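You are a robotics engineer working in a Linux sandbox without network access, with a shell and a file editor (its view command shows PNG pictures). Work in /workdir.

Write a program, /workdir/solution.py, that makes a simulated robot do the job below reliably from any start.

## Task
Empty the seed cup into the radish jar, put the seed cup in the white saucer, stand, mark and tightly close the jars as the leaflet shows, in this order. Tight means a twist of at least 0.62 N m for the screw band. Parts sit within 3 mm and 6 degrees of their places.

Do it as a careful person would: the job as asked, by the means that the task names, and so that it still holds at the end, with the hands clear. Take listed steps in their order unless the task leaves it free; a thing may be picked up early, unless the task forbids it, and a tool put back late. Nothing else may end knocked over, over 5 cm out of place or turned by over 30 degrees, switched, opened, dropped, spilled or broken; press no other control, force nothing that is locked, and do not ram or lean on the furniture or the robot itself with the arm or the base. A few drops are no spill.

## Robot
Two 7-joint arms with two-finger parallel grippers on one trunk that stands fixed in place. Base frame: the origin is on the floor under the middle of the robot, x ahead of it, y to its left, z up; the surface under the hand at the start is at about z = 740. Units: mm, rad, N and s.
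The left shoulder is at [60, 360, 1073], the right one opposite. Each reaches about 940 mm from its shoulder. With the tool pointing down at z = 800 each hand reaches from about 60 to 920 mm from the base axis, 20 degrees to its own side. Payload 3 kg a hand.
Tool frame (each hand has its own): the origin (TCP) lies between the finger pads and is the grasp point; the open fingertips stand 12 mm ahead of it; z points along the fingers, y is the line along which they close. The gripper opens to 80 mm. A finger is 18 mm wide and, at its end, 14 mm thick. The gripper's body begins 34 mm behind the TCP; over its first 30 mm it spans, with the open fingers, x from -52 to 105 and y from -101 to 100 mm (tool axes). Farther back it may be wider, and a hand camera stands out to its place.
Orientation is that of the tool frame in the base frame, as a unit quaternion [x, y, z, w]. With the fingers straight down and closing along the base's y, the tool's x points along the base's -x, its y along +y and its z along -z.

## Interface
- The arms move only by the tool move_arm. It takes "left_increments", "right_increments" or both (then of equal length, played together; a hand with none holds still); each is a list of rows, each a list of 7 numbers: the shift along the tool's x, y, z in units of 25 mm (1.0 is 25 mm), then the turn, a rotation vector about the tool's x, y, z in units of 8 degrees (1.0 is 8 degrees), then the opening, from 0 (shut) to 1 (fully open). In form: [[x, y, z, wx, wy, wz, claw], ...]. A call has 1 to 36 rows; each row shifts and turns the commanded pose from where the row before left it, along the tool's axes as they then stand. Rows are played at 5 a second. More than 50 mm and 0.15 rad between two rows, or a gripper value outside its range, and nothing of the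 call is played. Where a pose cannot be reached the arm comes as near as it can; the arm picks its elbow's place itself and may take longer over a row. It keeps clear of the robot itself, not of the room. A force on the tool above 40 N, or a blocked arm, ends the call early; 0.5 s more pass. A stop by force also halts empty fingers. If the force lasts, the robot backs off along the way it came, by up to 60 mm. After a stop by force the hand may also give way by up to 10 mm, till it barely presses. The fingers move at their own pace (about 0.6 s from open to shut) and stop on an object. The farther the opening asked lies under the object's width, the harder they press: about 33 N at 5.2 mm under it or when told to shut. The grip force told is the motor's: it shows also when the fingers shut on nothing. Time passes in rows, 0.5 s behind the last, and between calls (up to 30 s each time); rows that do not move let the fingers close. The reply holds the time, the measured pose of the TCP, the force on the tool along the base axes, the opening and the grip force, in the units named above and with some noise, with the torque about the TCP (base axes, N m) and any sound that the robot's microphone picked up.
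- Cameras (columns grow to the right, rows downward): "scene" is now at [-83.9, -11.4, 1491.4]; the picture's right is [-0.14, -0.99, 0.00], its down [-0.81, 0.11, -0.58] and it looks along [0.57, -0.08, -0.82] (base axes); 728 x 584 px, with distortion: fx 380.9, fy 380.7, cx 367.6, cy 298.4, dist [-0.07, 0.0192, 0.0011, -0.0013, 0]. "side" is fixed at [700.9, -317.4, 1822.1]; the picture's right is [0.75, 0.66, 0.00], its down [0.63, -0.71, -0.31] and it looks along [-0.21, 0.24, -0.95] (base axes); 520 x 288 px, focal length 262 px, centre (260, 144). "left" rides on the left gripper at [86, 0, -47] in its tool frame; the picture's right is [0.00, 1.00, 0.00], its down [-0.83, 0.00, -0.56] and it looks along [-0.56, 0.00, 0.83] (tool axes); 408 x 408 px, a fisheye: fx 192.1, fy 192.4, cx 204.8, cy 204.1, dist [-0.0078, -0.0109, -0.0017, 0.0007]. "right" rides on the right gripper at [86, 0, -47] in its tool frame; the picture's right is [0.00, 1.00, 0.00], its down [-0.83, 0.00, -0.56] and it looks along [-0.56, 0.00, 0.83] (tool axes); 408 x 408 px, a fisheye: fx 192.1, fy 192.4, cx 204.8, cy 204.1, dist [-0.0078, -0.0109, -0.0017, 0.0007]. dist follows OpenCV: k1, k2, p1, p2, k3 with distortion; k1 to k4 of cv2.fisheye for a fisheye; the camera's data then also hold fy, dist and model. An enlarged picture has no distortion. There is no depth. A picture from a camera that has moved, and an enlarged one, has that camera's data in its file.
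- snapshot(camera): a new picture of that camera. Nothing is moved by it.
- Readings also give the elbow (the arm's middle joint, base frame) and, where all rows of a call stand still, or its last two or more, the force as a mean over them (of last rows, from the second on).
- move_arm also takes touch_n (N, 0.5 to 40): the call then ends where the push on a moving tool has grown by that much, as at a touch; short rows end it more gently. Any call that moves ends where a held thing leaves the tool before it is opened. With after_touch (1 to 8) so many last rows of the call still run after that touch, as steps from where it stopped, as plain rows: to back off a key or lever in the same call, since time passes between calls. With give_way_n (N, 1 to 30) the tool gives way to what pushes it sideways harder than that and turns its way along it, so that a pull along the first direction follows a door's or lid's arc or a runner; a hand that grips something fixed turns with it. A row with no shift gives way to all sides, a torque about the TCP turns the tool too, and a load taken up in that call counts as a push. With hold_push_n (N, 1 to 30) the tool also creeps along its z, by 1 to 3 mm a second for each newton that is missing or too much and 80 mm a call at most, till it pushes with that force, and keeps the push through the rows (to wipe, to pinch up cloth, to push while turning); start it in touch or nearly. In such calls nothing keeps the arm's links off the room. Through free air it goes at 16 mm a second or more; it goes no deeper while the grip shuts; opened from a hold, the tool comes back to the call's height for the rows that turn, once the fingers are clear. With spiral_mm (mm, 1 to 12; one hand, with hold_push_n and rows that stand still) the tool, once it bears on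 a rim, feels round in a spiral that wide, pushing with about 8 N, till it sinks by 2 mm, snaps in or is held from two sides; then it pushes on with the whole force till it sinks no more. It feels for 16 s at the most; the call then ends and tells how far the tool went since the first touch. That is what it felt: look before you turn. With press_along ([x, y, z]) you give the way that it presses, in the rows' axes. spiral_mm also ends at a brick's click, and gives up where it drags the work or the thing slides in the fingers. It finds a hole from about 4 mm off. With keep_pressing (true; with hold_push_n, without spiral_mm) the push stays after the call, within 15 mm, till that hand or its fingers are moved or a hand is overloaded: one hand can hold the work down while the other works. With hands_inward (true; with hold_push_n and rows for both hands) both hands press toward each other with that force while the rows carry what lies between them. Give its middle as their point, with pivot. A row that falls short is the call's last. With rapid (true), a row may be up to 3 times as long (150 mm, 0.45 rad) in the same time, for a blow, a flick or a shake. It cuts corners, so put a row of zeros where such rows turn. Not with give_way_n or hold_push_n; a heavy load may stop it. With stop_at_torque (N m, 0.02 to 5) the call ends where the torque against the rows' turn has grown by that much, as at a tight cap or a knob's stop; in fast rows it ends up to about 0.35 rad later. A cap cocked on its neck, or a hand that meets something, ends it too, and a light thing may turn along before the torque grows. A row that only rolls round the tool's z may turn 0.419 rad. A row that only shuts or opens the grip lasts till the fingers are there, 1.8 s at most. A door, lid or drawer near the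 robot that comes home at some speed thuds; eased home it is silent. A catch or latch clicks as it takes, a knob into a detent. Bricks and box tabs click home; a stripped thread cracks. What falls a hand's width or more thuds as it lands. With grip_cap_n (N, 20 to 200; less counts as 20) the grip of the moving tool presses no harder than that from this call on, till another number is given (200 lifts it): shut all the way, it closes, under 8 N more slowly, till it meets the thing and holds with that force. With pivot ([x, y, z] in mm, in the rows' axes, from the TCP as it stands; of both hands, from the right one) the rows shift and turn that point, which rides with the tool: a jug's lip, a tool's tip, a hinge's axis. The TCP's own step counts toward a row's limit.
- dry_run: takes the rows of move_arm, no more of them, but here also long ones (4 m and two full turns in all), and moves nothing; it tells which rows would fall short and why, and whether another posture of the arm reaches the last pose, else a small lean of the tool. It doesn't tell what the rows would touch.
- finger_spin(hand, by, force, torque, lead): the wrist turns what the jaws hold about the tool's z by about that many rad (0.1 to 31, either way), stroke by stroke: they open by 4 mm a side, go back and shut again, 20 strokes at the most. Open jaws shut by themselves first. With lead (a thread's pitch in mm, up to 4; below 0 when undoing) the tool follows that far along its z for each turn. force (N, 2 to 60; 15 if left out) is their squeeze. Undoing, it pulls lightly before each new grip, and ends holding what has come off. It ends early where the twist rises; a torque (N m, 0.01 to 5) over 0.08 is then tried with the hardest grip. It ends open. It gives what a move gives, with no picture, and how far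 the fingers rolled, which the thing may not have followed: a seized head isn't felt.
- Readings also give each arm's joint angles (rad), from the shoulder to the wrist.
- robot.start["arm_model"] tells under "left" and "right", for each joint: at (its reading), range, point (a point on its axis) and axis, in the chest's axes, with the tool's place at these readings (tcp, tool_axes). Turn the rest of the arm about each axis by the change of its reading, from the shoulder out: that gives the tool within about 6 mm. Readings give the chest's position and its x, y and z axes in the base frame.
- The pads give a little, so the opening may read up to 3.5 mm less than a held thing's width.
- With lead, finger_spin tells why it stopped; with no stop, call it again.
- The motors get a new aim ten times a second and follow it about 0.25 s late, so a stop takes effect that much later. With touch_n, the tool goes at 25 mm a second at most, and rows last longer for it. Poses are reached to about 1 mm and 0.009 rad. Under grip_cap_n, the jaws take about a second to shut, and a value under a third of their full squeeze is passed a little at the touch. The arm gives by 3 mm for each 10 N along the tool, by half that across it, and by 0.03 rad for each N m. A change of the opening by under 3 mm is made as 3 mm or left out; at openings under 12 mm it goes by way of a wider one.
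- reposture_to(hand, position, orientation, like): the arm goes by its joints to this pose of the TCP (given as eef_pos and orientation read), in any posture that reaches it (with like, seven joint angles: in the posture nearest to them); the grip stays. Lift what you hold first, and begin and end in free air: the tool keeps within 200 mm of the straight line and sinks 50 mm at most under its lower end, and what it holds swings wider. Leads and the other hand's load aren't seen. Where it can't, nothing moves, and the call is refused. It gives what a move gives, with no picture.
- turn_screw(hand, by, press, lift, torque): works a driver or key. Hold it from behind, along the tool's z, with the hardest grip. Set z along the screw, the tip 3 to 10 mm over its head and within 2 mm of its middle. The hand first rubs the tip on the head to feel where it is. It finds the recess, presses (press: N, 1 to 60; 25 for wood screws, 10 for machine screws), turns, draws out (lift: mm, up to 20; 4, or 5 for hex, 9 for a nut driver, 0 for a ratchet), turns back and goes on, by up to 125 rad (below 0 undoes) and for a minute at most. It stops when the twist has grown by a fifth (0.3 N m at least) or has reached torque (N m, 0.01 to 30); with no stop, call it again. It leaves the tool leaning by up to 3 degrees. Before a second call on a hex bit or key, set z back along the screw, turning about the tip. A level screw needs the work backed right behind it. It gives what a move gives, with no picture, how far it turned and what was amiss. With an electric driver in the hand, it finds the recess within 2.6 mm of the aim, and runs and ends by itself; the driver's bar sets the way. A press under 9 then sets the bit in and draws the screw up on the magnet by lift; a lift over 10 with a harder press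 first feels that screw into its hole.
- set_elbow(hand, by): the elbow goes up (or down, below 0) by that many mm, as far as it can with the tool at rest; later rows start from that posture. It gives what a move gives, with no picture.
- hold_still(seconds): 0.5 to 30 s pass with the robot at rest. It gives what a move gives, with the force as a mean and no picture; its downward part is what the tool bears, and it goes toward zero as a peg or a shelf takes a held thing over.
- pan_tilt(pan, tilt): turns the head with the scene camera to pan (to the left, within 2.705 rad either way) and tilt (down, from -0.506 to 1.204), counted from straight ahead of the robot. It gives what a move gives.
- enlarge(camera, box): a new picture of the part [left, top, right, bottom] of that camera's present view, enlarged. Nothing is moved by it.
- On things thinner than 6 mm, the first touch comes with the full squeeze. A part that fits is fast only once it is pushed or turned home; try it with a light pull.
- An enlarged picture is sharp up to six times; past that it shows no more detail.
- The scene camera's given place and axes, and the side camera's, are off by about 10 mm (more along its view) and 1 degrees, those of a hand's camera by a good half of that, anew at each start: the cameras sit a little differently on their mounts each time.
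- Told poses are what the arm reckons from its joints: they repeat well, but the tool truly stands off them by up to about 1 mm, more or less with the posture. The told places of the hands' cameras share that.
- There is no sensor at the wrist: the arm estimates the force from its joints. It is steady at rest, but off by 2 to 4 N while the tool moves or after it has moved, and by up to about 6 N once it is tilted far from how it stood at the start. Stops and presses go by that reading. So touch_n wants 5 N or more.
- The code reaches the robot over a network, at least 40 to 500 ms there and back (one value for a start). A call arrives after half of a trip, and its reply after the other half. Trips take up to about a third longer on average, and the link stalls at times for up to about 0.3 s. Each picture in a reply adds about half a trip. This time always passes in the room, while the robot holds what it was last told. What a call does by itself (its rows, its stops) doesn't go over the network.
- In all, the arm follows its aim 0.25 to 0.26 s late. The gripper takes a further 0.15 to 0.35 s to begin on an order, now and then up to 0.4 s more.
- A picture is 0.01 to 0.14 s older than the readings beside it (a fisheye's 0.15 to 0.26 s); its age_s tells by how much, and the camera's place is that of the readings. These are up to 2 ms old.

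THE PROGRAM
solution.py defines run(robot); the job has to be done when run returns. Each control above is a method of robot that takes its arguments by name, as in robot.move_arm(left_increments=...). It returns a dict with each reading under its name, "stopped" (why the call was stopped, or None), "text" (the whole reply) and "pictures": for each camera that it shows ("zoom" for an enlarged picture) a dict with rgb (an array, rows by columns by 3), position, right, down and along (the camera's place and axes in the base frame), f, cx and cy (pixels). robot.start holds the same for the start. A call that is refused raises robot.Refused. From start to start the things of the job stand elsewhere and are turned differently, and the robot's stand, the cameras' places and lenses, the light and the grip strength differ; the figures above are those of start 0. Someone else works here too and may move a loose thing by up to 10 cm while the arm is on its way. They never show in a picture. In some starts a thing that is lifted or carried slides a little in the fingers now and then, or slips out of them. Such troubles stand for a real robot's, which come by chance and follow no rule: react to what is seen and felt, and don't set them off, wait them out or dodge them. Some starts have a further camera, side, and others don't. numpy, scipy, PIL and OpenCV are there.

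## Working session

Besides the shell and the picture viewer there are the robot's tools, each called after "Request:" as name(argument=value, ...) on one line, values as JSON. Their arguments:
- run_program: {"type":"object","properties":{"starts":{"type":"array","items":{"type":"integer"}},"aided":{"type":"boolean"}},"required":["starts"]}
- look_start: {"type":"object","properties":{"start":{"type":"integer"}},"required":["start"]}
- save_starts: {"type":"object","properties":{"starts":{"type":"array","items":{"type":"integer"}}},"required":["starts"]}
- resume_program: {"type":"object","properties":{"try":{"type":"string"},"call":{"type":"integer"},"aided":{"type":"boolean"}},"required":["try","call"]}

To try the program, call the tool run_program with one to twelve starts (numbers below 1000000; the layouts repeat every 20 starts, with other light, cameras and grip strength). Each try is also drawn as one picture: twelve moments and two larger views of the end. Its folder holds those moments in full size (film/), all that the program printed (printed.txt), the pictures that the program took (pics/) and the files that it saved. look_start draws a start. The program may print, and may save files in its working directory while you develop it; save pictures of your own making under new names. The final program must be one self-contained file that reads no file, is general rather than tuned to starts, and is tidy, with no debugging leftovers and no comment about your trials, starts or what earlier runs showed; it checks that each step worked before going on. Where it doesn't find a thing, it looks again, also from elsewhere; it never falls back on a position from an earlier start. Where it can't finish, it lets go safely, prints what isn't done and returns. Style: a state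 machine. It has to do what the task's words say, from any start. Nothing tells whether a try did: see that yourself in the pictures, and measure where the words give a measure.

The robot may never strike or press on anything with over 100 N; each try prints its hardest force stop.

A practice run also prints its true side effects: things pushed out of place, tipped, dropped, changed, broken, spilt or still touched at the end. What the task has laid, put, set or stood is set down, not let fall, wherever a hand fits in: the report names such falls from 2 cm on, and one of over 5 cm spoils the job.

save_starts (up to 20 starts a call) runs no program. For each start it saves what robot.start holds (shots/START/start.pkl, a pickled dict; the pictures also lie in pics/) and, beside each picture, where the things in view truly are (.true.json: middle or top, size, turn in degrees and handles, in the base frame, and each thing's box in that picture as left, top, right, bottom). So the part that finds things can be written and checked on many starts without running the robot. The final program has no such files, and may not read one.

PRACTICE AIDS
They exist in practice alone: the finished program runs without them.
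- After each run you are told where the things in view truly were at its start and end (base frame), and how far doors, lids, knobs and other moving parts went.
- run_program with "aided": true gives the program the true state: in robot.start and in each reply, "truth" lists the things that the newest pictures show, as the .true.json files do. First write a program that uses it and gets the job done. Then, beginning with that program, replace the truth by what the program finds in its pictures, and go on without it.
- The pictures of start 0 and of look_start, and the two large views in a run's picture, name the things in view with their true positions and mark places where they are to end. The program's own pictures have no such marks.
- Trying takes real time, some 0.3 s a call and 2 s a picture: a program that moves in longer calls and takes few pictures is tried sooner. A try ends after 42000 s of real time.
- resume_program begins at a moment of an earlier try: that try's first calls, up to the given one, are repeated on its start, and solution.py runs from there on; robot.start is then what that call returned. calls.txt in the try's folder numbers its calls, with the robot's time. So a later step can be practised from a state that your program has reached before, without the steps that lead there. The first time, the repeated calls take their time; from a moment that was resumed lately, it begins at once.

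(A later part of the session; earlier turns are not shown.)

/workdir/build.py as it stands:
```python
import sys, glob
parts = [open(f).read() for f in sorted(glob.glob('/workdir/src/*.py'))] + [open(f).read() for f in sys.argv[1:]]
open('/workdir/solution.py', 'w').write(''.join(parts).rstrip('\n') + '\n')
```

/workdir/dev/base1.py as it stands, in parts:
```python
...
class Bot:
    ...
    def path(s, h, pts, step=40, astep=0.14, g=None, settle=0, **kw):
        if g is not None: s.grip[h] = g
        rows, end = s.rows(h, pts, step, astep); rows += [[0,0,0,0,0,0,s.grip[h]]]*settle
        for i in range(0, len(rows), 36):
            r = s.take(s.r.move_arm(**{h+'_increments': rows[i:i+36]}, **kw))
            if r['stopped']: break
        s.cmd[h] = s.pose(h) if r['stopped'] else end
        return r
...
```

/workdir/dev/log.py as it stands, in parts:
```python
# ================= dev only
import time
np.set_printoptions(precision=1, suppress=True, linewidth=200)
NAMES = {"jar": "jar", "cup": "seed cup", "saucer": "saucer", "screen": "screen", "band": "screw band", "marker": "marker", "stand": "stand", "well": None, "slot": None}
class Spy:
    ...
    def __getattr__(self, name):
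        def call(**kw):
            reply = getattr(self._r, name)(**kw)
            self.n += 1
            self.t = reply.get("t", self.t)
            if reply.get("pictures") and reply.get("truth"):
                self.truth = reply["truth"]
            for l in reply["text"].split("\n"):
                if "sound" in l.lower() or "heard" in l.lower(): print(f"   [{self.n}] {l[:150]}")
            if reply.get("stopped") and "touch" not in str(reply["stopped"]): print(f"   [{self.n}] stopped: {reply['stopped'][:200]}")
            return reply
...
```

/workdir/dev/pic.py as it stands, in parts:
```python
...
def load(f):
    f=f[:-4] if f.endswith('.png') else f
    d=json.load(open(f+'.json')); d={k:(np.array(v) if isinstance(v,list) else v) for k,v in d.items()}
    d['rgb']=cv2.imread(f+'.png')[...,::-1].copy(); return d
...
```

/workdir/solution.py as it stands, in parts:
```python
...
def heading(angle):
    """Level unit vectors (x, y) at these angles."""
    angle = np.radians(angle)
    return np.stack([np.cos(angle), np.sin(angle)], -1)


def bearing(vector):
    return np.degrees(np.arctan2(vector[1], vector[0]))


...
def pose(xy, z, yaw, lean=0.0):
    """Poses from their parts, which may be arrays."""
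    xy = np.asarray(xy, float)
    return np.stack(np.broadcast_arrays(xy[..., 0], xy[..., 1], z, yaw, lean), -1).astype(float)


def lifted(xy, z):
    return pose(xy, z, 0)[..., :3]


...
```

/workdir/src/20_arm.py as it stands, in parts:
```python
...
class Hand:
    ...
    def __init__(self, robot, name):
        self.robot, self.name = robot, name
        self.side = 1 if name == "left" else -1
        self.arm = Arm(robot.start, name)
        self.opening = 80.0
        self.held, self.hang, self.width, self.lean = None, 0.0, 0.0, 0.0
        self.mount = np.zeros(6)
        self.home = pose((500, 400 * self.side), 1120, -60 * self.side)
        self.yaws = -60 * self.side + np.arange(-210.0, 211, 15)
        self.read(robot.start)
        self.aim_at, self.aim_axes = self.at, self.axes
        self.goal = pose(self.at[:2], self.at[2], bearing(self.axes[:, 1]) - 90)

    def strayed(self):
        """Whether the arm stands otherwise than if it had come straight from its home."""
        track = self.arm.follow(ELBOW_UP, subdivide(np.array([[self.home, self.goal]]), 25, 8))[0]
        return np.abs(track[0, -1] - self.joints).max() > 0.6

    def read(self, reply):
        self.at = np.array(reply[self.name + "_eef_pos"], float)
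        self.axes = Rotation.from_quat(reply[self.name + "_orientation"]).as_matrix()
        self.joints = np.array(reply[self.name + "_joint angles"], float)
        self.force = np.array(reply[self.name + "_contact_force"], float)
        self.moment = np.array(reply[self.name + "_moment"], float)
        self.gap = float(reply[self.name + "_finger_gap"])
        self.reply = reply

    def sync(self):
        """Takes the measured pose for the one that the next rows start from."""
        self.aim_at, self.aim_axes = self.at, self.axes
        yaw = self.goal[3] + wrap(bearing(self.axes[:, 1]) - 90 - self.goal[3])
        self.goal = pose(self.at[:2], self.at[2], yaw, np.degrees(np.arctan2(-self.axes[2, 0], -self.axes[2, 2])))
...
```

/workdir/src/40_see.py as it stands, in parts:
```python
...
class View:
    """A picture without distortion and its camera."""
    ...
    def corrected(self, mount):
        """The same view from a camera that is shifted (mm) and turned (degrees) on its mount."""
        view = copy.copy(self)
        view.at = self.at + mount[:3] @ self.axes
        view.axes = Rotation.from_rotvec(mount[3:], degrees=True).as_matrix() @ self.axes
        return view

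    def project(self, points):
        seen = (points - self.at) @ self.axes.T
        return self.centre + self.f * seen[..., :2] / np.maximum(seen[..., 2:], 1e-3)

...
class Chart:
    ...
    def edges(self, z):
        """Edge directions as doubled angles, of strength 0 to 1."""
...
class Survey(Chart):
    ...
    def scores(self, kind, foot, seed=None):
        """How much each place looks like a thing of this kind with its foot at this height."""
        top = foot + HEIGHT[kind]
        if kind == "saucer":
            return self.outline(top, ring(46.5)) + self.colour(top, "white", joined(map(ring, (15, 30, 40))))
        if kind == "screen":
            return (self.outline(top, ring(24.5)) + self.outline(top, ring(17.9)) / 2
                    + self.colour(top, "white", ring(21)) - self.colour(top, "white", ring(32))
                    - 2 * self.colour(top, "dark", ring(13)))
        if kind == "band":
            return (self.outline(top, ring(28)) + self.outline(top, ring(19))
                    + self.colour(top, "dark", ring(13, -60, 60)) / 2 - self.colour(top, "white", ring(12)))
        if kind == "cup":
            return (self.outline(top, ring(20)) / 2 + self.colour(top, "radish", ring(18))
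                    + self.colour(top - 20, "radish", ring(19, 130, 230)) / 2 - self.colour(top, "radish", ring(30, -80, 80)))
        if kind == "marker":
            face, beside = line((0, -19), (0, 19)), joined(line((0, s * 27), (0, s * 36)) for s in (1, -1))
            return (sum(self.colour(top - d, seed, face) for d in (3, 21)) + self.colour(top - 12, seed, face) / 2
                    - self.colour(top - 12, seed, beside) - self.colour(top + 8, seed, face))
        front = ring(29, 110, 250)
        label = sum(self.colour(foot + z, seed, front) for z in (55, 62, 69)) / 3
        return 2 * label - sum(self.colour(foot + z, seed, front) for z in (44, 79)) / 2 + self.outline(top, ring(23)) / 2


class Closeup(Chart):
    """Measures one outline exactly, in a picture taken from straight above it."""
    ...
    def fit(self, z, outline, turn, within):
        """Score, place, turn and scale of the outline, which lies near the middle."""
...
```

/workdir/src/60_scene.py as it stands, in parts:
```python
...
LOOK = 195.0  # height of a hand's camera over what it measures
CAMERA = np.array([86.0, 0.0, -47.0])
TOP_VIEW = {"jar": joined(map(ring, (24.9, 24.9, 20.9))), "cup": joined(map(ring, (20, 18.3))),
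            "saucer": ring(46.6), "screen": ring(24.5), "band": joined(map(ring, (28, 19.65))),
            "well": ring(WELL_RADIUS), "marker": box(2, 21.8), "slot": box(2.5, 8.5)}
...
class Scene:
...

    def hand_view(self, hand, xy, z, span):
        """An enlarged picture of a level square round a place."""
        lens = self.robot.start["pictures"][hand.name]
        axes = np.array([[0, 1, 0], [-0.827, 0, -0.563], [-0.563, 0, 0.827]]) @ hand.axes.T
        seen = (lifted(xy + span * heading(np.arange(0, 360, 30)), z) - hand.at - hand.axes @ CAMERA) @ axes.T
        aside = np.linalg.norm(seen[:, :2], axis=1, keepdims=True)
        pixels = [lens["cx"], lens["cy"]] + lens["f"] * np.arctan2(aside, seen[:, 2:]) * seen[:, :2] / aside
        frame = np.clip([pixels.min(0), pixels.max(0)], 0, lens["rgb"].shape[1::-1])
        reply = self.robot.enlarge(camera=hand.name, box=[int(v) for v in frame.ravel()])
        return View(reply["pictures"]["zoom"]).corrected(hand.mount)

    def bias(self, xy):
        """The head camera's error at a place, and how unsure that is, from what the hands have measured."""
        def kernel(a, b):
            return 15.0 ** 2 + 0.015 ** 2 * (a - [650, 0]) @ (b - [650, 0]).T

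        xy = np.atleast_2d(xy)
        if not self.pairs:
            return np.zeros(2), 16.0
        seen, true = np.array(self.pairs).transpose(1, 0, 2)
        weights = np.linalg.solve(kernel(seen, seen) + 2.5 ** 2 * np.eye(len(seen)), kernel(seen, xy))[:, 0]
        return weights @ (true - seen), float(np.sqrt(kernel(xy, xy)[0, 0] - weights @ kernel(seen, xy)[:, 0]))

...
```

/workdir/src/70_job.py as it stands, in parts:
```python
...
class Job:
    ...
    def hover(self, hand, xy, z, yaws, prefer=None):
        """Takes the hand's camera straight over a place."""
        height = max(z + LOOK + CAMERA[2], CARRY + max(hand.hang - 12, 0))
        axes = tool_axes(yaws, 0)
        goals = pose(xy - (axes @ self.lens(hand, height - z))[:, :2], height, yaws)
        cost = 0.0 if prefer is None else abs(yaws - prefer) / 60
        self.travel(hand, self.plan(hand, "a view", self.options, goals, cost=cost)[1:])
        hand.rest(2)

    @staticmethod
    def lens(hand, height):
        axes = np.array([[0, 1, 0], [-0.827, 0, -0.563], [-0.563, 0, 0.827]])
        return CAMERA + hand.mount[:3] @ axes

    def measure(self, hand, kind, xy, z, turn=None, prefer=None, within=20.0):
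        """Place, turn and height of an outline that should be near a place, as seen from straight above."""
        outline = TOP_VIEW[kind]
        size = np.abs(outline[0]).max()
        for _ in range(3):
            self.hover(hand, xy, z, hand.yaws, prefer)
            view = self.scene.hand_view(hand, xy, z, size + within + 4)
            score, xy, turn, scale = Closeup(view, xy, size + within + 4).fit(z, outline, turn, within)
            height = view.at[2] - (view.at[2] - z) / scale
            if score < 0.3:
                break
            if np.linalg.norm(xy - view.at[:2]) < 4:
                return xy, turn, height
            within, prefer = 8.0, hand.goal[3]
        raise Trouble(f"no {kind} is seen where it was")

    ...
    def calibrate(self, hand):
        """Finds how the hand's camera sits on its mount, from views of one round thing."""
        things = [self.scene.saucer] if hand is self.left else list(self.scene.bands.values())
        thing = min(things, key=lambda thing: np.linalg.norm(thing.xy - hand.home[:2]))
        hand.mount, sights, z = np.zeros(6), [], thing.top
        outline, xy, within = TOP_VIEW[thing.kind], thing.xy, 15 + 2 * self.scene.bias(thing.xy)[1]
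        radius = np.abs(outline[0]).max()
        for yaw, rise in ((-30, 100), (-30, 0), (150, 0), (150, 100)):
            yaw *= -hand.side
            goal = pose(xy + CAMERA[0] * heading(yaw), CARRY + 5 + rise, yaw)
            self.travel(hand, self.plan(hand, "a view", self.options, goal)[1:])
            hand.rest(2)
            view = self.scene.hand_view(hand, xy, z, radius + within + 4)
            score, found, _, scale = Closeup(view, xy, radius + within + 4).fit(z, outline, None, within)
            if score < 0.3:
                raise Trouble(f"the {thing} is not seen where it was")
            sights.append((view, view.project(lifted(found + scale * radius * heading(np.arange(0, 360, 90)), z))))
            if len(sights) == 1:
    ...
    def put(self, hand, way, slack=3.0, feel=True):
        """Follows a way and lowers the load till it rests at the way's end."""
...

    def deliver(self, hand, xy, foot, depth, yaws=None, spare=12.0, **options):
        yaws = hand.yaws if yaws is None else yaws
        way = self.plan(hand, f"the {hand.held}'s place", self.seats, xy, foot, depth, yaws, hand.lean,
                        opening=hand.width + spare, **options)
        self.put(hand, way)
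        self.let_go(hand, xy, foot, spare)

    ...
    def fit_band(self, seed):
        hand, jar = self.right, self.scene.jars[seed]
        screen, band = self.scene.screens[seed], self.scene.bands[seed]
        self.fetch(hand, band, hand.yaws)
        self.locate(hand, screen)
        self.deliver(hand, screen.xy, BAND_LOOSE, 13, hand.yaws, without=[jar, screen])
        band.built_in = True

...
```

View /workdir/pics/m.png

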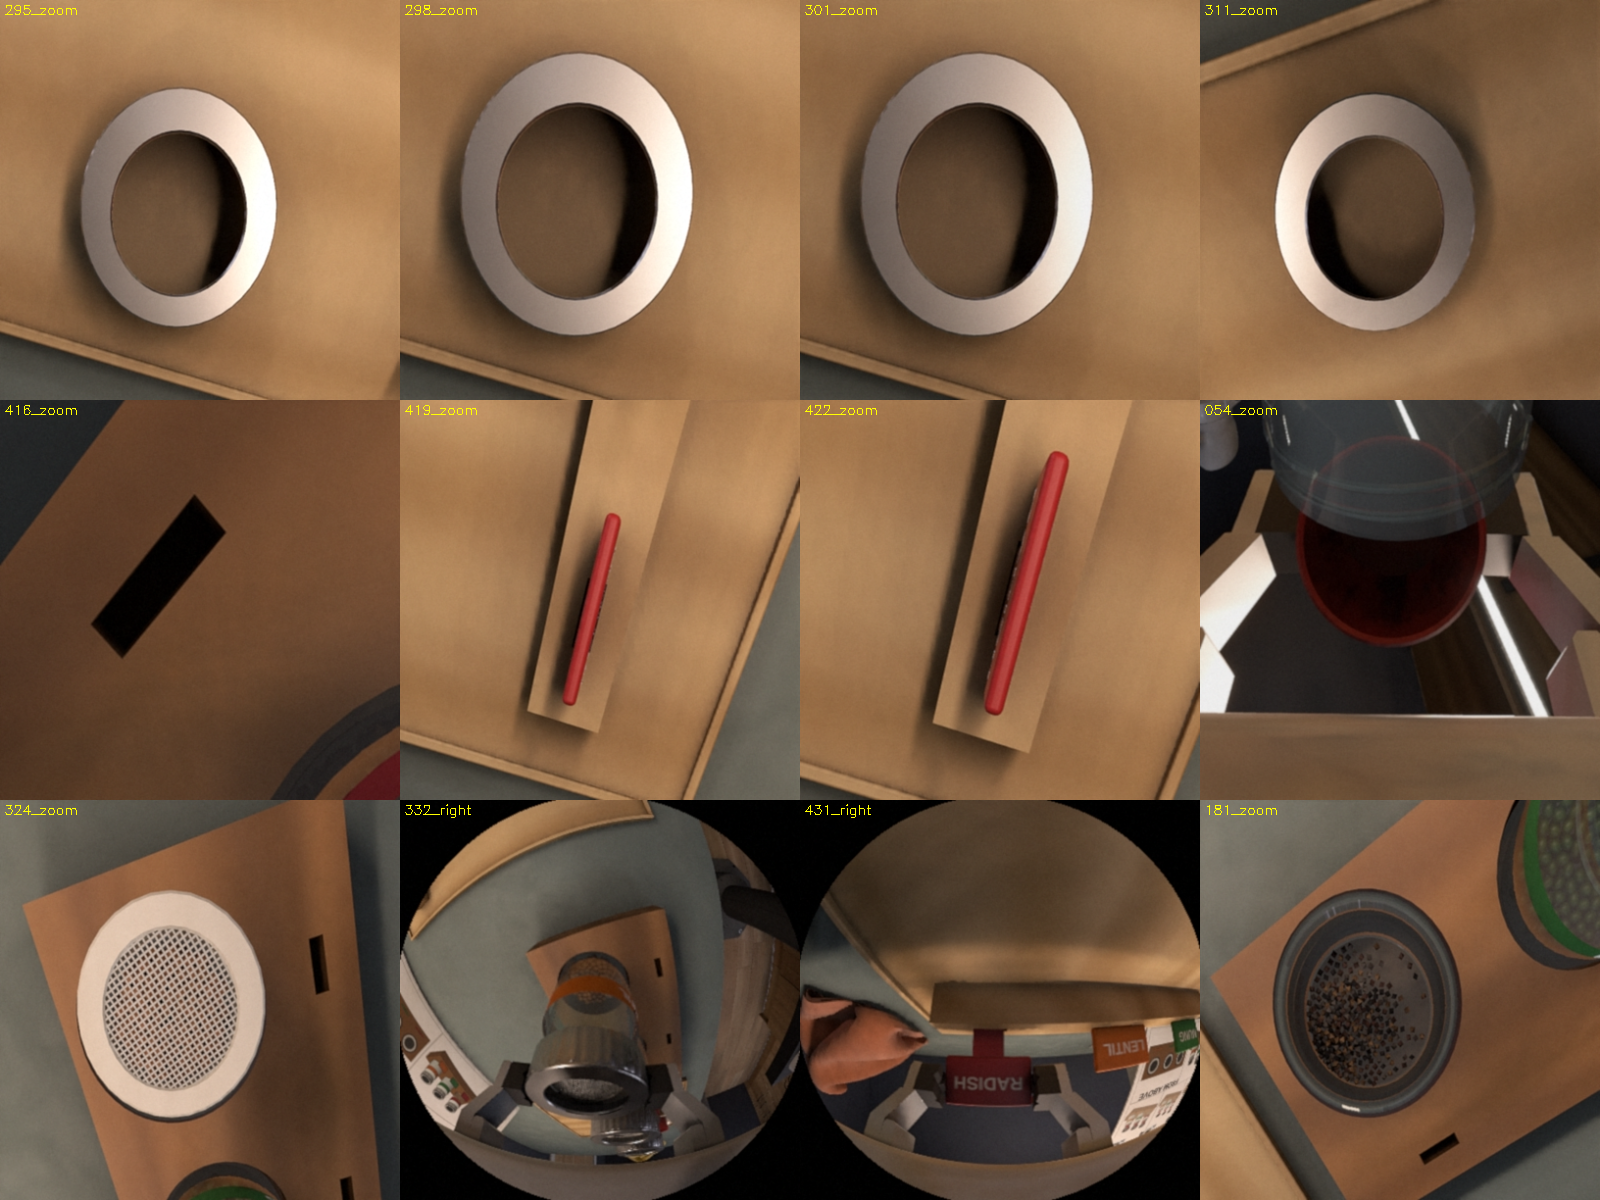

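```bash
cd /workdir && cat dev/pic.py && python3 - <<'E'
p='src/40_see.py'; s=open(p).read()
s=s.replace('''    def project(self, points):''','''    def without_shading(self):
        """The same view with nothing but its colours, so that shadows show no edges."""
        view = copy.copy(self)
        view.logs = (self.logs - self.logs.mean(-1, keepdims=True)) / 2
        return view

    def project(self, points):''')
open(p,'w').write(s)
p='src/20_arm.py'; s=open(p).read()
s=s.replace('''        self.aim_at, self.aim_axes = self.at, self.axes
        self.goal = pose(self.at[:2], self.at[2], bearing(self.axes[:, 1]) - 90)
''','''        self.aim_at, self.aim_axes = self.at, self.axes
        self.goal = pose(self.at[:2], self.at[2], bearing(self.axes[:, 1]) - 90)
        self.lens = robot.start["pictures"][name]
        self.lens_axes = np.array([self.lens[k] for k in ("right", "down", "along")]) @ self.axes
        self.lens_told = (self.lens["position"] - self.at) @ self.axes

    @property
    def lens_at(self):
        """The camera's place in the tool frame."""
        return self.lens_told + self.mount[:3] @ self.lens_axes

    def look(self, points):
        """An enlarged picture that shows these points."""
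        lens = self.lens
        seen = ((points - self.at) @ self.axes - self.lens_at) @ self.lens_axes.T
        aside = np.linalg.norm(seen[:, :2], axis=1, keepdims=True)
        pixels = [lens["cx"], lens["cy"]] + lens["f"] * np.arctan2(aside, seen[:, 2:]) * seen[:, :2] / aside
        frame = np.clip([pixels.min(0), pixels.max(0)], 0, lens["rgb"].shape[1::-1])
        reply = self.robot.enlarge(camera=self.name, box=[int(v) for v in frame.ravel()])
        return View(reply["pictures"]["zoom"]).corrected(self.mount)
''')
open(p,'w').write(s)
p='src/60_scene.py'; s=open(p).read()
a=s.index('    def hand_view(self'); b=s.index('    def bias(self')
s=s[:a]+'''    @staticmethod
    def hand_view(hand, xy, z, span):
        """An enlarged picture of a level disc round a place."""
        return hand.look(lifted(xy + span * heading(np.arange(0, 360, 30)), z))

'''+s[b:]
s=s.replace('CAMERA = np.array([86.0, 0.0, -47.0])\n','')
open(p,'w').write(s)
p='src/70_job.py'; s=open(p).read()
s=s.replace("z + LOOK + CAMERA[2]","z + LOOK + hand.lens_at[2]").replace("(axes @ self.lens(hand, height - z))","(axes @ hand.lens_at)").replace("CAMERA[0]","hand.lens_at[0]")
a=s.index('    @staticmethod\n    def lens'); b=s.index('    def measure(self')
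s=s[:a]+s[b:]
s=s.replace('''            score, xy, turn, scale = Closeup(view, xy, size + within + 4)''','''            if kind == "marker":
                view = view.without_shading()
            score, xy, turn, scale = Closeup(view, xy, size + within + 4)''')
s=s.replace("view.at[:2]) < 4:","view.at[:2]) < 7:")
s=s.replace("def deliver(self, hand, xy, foot, depth, yaws=None, spare=12.0, **options):","def deliver(self, hand, xy, foot, depth, yaws=None, spare=12.0, slack=4.0, **options):").replace("        self.put(hand, way)\n","        self.put(hand, way, slack)\n")
s=s.replace("BAND_LOOSE, 13, hand.yaws, without","BAND_LOOSE, 13, hand.yaws, slack=7.0, without")
open(p,'w').write(s)
p='dev/log.py'; s=open(p).read()
s=s.replace('''"touch" not in str(reply["stopped"]): print(f"   [{self.n}] stopped: {reply['stopped'][:200]}")''','''"as was asked" not in str(reply["stopped"]): print(f"   [{self.n}] stopped: {reply['stopped'][:200]}")
            if "spiral_mm" in kw: print(f"   [{self.n}] spiral from", self.last, reply["text"][-260:].replace("\\n", " "))
            self.last = [reply.get(h + "_eef_pos") for h in ("left", "right")]''')
open(p,'w').write(s)
E
python3 build.py dev/log.py; cat > dev/t7.py <<'E'
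import sys, json; sys.path.insert(0,'/workdir'); sys.path.insert(0,'/workdir/dev')
from solution import *
import pic
for n in (419, 422):
    p = pic.load(f'runs/014_start2/pics/{n}_zoom.png'); v = View(p).corrected(np.array([6.71, 4.8, 7.25, -0.5, 0.08, 0.03]))
    print(Closeup(v.without_shading(), np.array([788., -427]), 45).fit(794, TOP_VIEW['marker'], 2., 18))
E
python3 dev/t7.py
```

```text
import json, numpy as np, cv2
np.set_printoptions(precision=2, suppress=True, linewidth=200)
def load(f):
    f=f[:-4] if f.endswith('.png') else f
    d=json.load(open(f+'.json')); d={k:(np.array(v) if isinstance(v,list) else v) for k,v in d.items()}
    d['rgb']=cv2.imread(f+'.png')[...,::-1].copy(); return d
def ray(p,u,v):
    return p['along']+p['right']*(u-p['cx'])/p['f']+p['down']*(v-p['cy'])/p['f']
def onz(p,u,v,z):
    r=ray(p,u,v); return p['position']+r*(z-p['position'][2])/r[2]
def proj(p,X):
    d=np.asarray(X,float)-p['position']; z=d@p['along']
    return np.stack([p['cx']+p['f']*(d@p['right'])/z,p['cy']+p['f']*(d@p['down'])/z],-1)
(np.float64(0.5931197227691913), array([ 790.22, -426.59]), np.float64(-1.1582176957092227), np.float64(1.0015067619454099))
(np.float64(0.6438601112930524), array([ 790.56, -426.3 ]), np.float64(-0.9603515949055742), np.float64(1.0025690212296159))
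```

```bash
cd /workdir && python3 - <<'E'
p='dev/log.py'; s=open(p).read()
s=s.replace("import time\n","""import builtins
LOG = open("log.txt", "w")
def print(*a, **k):
    builtins.print(*a, file=LOG, flush=True)
    if str(a[0]).startswith(("Try", "Done", "Not done")): builtins.print(*[str(x)[:200] for x in a])
""")
open(p,'w').write(s)
E
python3 build.py dev/log.py
```

```text
(no output)
```

Request:
run_program(starts=[40,41,43,44], aided=true)

```text
start 40: the program ran to its end; ended at 919 s after 592 calls; force stops 0; side effects: none; picture: runs/015_start40/film.png
truly, at the start (base frame, mm): seed cup middle [577.0, 205.0, 763.0], turned -165.0 degrees; radish jar middle [665.0, 206.0, 798.0], turned -93.0 degrees; cup saucer top [623.0, 370.0, 750.0], turned 101.0 degrees; wooden jar stand middle [697.0, -4.0, 757.0], turned -82.0 degrees; radish marker middle [745.0, -395.0, 770.0], turned -90.0 degrees; sprouting screen middle [545.0, -227.0, 752.0], turned -90.0 degrees; mung jar middle [775.0, 306.0, 798.0], turned -93.0 degrees; mung marker middle [745.0, -235.0, 770.0], turned -90.0 degrees; sprouting screen middle [532.0, -308.0, 752.0], turned -18.0 degrees; lentil jar middle [560.0, 81.0, 792.0], turned 84.0 degrees; lentil marker middle [745.0, -315.0, 770.0], turned -90.0 degrees; sprouting screen middle [514.0, -426.0, 752.0], turned -171.0 degrees; screw band middle [640.0, -227.0, 756.0], turned 90.0 degrees; screw band middle [694.0, -339.0, 756.0], turned 178.0 degrees; screw band middle [617.0, -395.0, 756.0], turned 173.0 degrees; copper coil middle [935.0, 165.0, 1485.0], turned 90.0 degrees
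truly, at the end (base frame, mm): seed cup middle [622.0, 370.0, 767.0], turned -74.0 degrees; radish jar middle [700.0, 87.0, 804.0], turned 22.0 degrees; cup saucer top [623.0, 370.0, 750.0], turned 101.0 degrees; wooden jar stand middle [685.0, -1.0, 757.0], turned -90.0 degrees; radish marker middle [643.0, 85.0, 776.0], turned -90.0 degrees; sprouting screen middle [700.0, 87.0, 857.0], turned -119.0 degrees; mung jar middle [699.0, 0.0, 804.0], turned -47.0 degrees; mung marker middle [643.0, 0.0, 776.0], turned -90.0 degrees; sprouting screen middle [700.0, 0.0, 857.0], turned 45.0 degrees; lentil jar middle [698.0, -88.0, 804.0], turned -180.0 degrees; lentil marker middle [643.0, -86.0, 776.0], turned -89.0 degrees; sprouting screen middle [697.0, -88.0, 857.0], turned -62.0 degrees; screw band middle [699.0, 0.0, 856.0], turned 98.0 degrees; screw band middle [698.0, -88.0, 856.0], turned -122.0 degrees; screw band middle [700.0, 87.0, 858.0], turned -139.0 degrees; white saucer middle [623.0, 370.0, 753.0], turned 101.0 degrees
Done.

start 41: the program ran to its end; ended at 921 s after 614 calls; force stops 0; side effects: none; picture: runs/015_start41/film.png
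truly, at the start (base frame, mm): seed cup middle [541.0, 193.0, 763.0], turned 171.0 degrees; radish jar middle [675.0, 238.0, 798.0], turned 23.0 degrees; cup saucer top [559.0, 321.0, 750.0], turned 70.0 degrees; wooden jar stand middle [615.0, -37.0, 757.0], turned 14.0 degrees; radish marker middle [695.0, -395.0, 770.0], turned -90.0 degrees; sprouting screen middle [492.0, -208.0, 752.0], turned -81.0 degrees; mung jar middle [709.0, 391.0, 798.0], turned -18.0 degrees; mung marker middle [695.0, -235.0, 770.0], turned -90.0 degrees; sprouting screen middle [495.0, -315.0, 752.0], turned -90.0 degrees; lentil jar middle [516.0, 104.0, 792.0], turned 84.0 degrees; lentil marker middle [695.0, -315.0, 770.0], turned -90.0 degrees; sprouting screen middle [518.0, -404.0, 752.0], turned -19.0 degrees; screw band middle [590.0, -227.0, 756.0], turned 90.0 degrees; screw band middle [606.0, -315.0, 756.0], turned -50.0 degrees; screw band middle [607.0, -405.0, 756.0], turned 90.0 degrees
truly, at the end (base frame, mm): seed cup middle [560.0, 321.0, 767.0], turned -83.0 degrees; radish jar middle [532.0, 6.0, 804.0], turned 124.0 degrees; cup saucer top [559.0, 321.0, 750.0], turned 70.0 degrees; wooden jar stand middle [611.0, -30.0, 757.0], turned -15.0 degrees; radish marker middle [517.0, -49.0, 776.0], turned -15.0 degrees; sprouting screen middle [533.0, 7.0, 857.0], turned -10.0 degrees; mung jar middle [616.0, -16.0, 804.0], turned 104.0 degrees; mung marker middle [600.0, -71.0, 776.0], turned -15.0 degrees; sprouting screen middle [698.0, -38.0, 857.0], turned 18.0 degrees; lentil jar middle [698.0, -38.0, 804.0], turned 120.0 degrees; lentil marker middle [683.0, -93.0, 776.0], turned -14.0 degrees; sprouting screen middle [616.0, -15.0, 857.0], turned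 130.0 degrees; screw band middle [532.0, 6.0, 856.0], turned 110.0 degrees; screw band middle [616.0, -16.0, 856.0], turned -26.0 degrees; screw band middle [698.0, -38.0, 856.0], turned 161.0 degrees; white saucer middle [559.0, 321.0, 753.0], turned 70.0 degrees
Trying to stand the mung jar: the left fingers are 0 mm apart, not on the mung jar
Done.

start 43: the program ran to its end; ended at 682 s after 364 calls; force stops 1, the hardest at 40 N; side effects: mung jar is still touched; picture: runs/015_start43/film.png
truly, at the start (base frame, mm): seed cup middle [545.0, 194.0, 763.0], turned -65.0 degrees; radish jar middle [686.0, 295.0, 798.0], turned -87.0 degrees; cup saucer top [543.0, 342.0, 750.0], turned -87.0 degrees; wooden jar stand middle [572.0, 4.0, 757.0], turned -179.0 degrees; radish marker middle [695.0, -370.0, 770.0], turned -87.0 degrees; sprouting screen middle [486.0, -214.0, 752.0], turned -87.0 degrees; mung jar middle [649.0, 390.0, 798.0], turned 158.0 degrees; mung marker middle [686.0, -211.0, 770.0], turned -87.0 degrees; sprouting screen middle [491.0, -302.0, 752.0], turned -87.0 degrees; lentil jar middle [638.0, 204.0, 798.0], turned 21.0 degrees; lentil marker middle [691.0, -291.0, 770.0], turned -87.0 degrees; sprouting screen middle [496.0, -390.0, 752.0], turned -87.0 degrees; screw band middle [626.0, -218.0, 756.0], turned -165.0 degrees; screw band middle [586.0, -297.0, 756.0], turned 93.0 degrees; screw band middle [650.0, -382.0, 756.0], turned 10.0 degrees; jar board middle [616.0, 291.0, 745.0], turned -87.0 degrees
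truly, at the end (base frame, mm): seed cup middle [543.0, 343.0, 767.0], turned -65.0 degrees; radish jar middle [479.0, 79.0, 802.0], turned 81.0 degrees; cup saucer top [543.0, 342.0, 750.0], turned -87.0 degrees; wooden jar stand middle [565.0, 1.0, 757.0], turned -45.0 degrees; radish marker middle [695.0, -370.0, 770.0], turned -87.0 degrees; sprouting screen middle [424.0, 88.0, 801.0], turned 81.0 degrees; mung jar middle [574.0, 11.0, 805.0], turned 110.0 degrees; mung marker middle [686.0, -211.0, 770.0], turned -87.0 degrees; sprouting screen middle [637.0, -50.0, 857.0], turned -131.0 degrees; lentil jar middle [637.0, -50.0, 804.0], turned 28.0 degrees; lentil marker middle [691.0, -291.0, 770.0], turned -87.0 degrees; sprouting screen middle [484.0, -115.0, 746.0], turned -152.0 degrees; screw band middle [511.0, -105.0, 758.0], turned -172.0 degrees; screw band middle [425.0, 87.0, 802.0], turned 81.0 degrees; screw band middle [637.0, -50.0, 862.0], turned -19.0 degrees; jar board middle [616.0, 291.0, 745.0], turned -87.0 degrees
Trying to put a band on the mung jar: the band stops 8 mm over its seat
Trying to start the mung jar's band: the fingers are not on the band
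Trying to start the mung jar's band: the fingers are not on the band
Trying to start the mung jar's band: the fingers are not on the band
Trying to start the mung jar's band: the fingers are not on the band
Not done: start the mung jar's band; start the lentil jar's band; mark the radish jar; mark the mung jar; mark the lentil jar; tighten the radish jar; tighten the mung jar; tighten the lentil jar; tak

start 44: the program ran to its end; ended at 971 s after 643 calls; force stops 0; side effects: lentil jar is still touched; seed screen is still touched; picture: runs/015_start44/film.png
truly, at the start (base frame, mm): seed cup middle [639.0, 268.0, 763.0], turned 134.0 degrees; radish jar middle [741.0, 322.0, 798.0], turned 65.0 degrees; cup saucer top [575.0, 400.0, 750.0], turned -90.0 degrees; wooden jar stand middle [620.0, 46.0, 757.0], turned 153.0 degrees; radish marker middle [731.0, -349.0, 770.0], turned -94.0 degrees; sprouting screen middle [544.0, -166.0, 752.0], turned -94.0 degrees; mung jar middle [755.0, 447.0, 798.0], turned -153.0 degrees; mung marker middle [743.0, -189.0, 770.0], turned -94.0 degrees; sprouting screen middle [538.0, -254.0, 752.0], turned -94.0 degrees; lentil jar middle [552.0, 286.0, 798.0], turned 27.0 degrees; lentil marker middle [737.0, -269.0, 770.0], turned -94.0 degrees; sprouting screen middle [513.0, -337.0, 752.0], turned 176.0 degrees; screw band middle [683.0, -162.0, 756.0], turned -154.0 degrees; screw band middle [644.0, -251.0, 756.0], turned -3.0 degrees; screw band middle [626.0, -349.0, 756.0], turned 86.0 degrees
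truly, at the end (base frame, mm): seed cup middle [575.0, 401.0, 767.0], turned -75.0 degrees; radish jar middle [641.0, 131.0, 804.0], turned 109.0 degrees; cup saucer top [575.0, 400.0, 750.0], turned -90.0 degrees; wooden jar stand middle [626.0, 46.0, 757.0], turned -90.0 degrees; radish marker middle [584.0, 132.0, 776.0], turned -90.0 degrees; sprouting screen middle [641.0, 132.0, 857.0], turned -62.0 degrees; mung jar middle [640.0, 46.0, 804.0], turned -33.0 degrees; mung marker middle [584.0, 46.0, 776.0], turned -90.0 degrees; sprouting screen middle [641.0, 46.0, 857.0], turned 26.0 degrees; lentil jar middle [639.0, -39.0, 804.0], turned -99.0 degrees; lentil marker middle [584.0, -40.0, 776.0], turned -90.0 degrees; sprouting screen middle [639.0, -39.0, 857.0], turned 75.0 degrees; screw band middle [18.0, 197.0, 56.0], turned -84.0 degrees; screw band middle [641.0, 131.0, 856.0], turned 26.0 degrees; screw band middle [640.0, 46.0, 856.0], turned 124.0 degrees; band board middle [638.0, -261.0, 754.0], turned -94.0 degrees
Trying to tighten the lentil jar: the fingers are not on the jar
Trying to tighten the lentil jar: the right fingers are 48 mm apart, not on the band
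Trying to tighten the lentil jar: the right fingers are 48 mm apart, not on the band
Trying to tighten the lentil jar: the right fingers are 48 mm apart, not on the band
Not done: tighten the lentil jar; take the hands away
```

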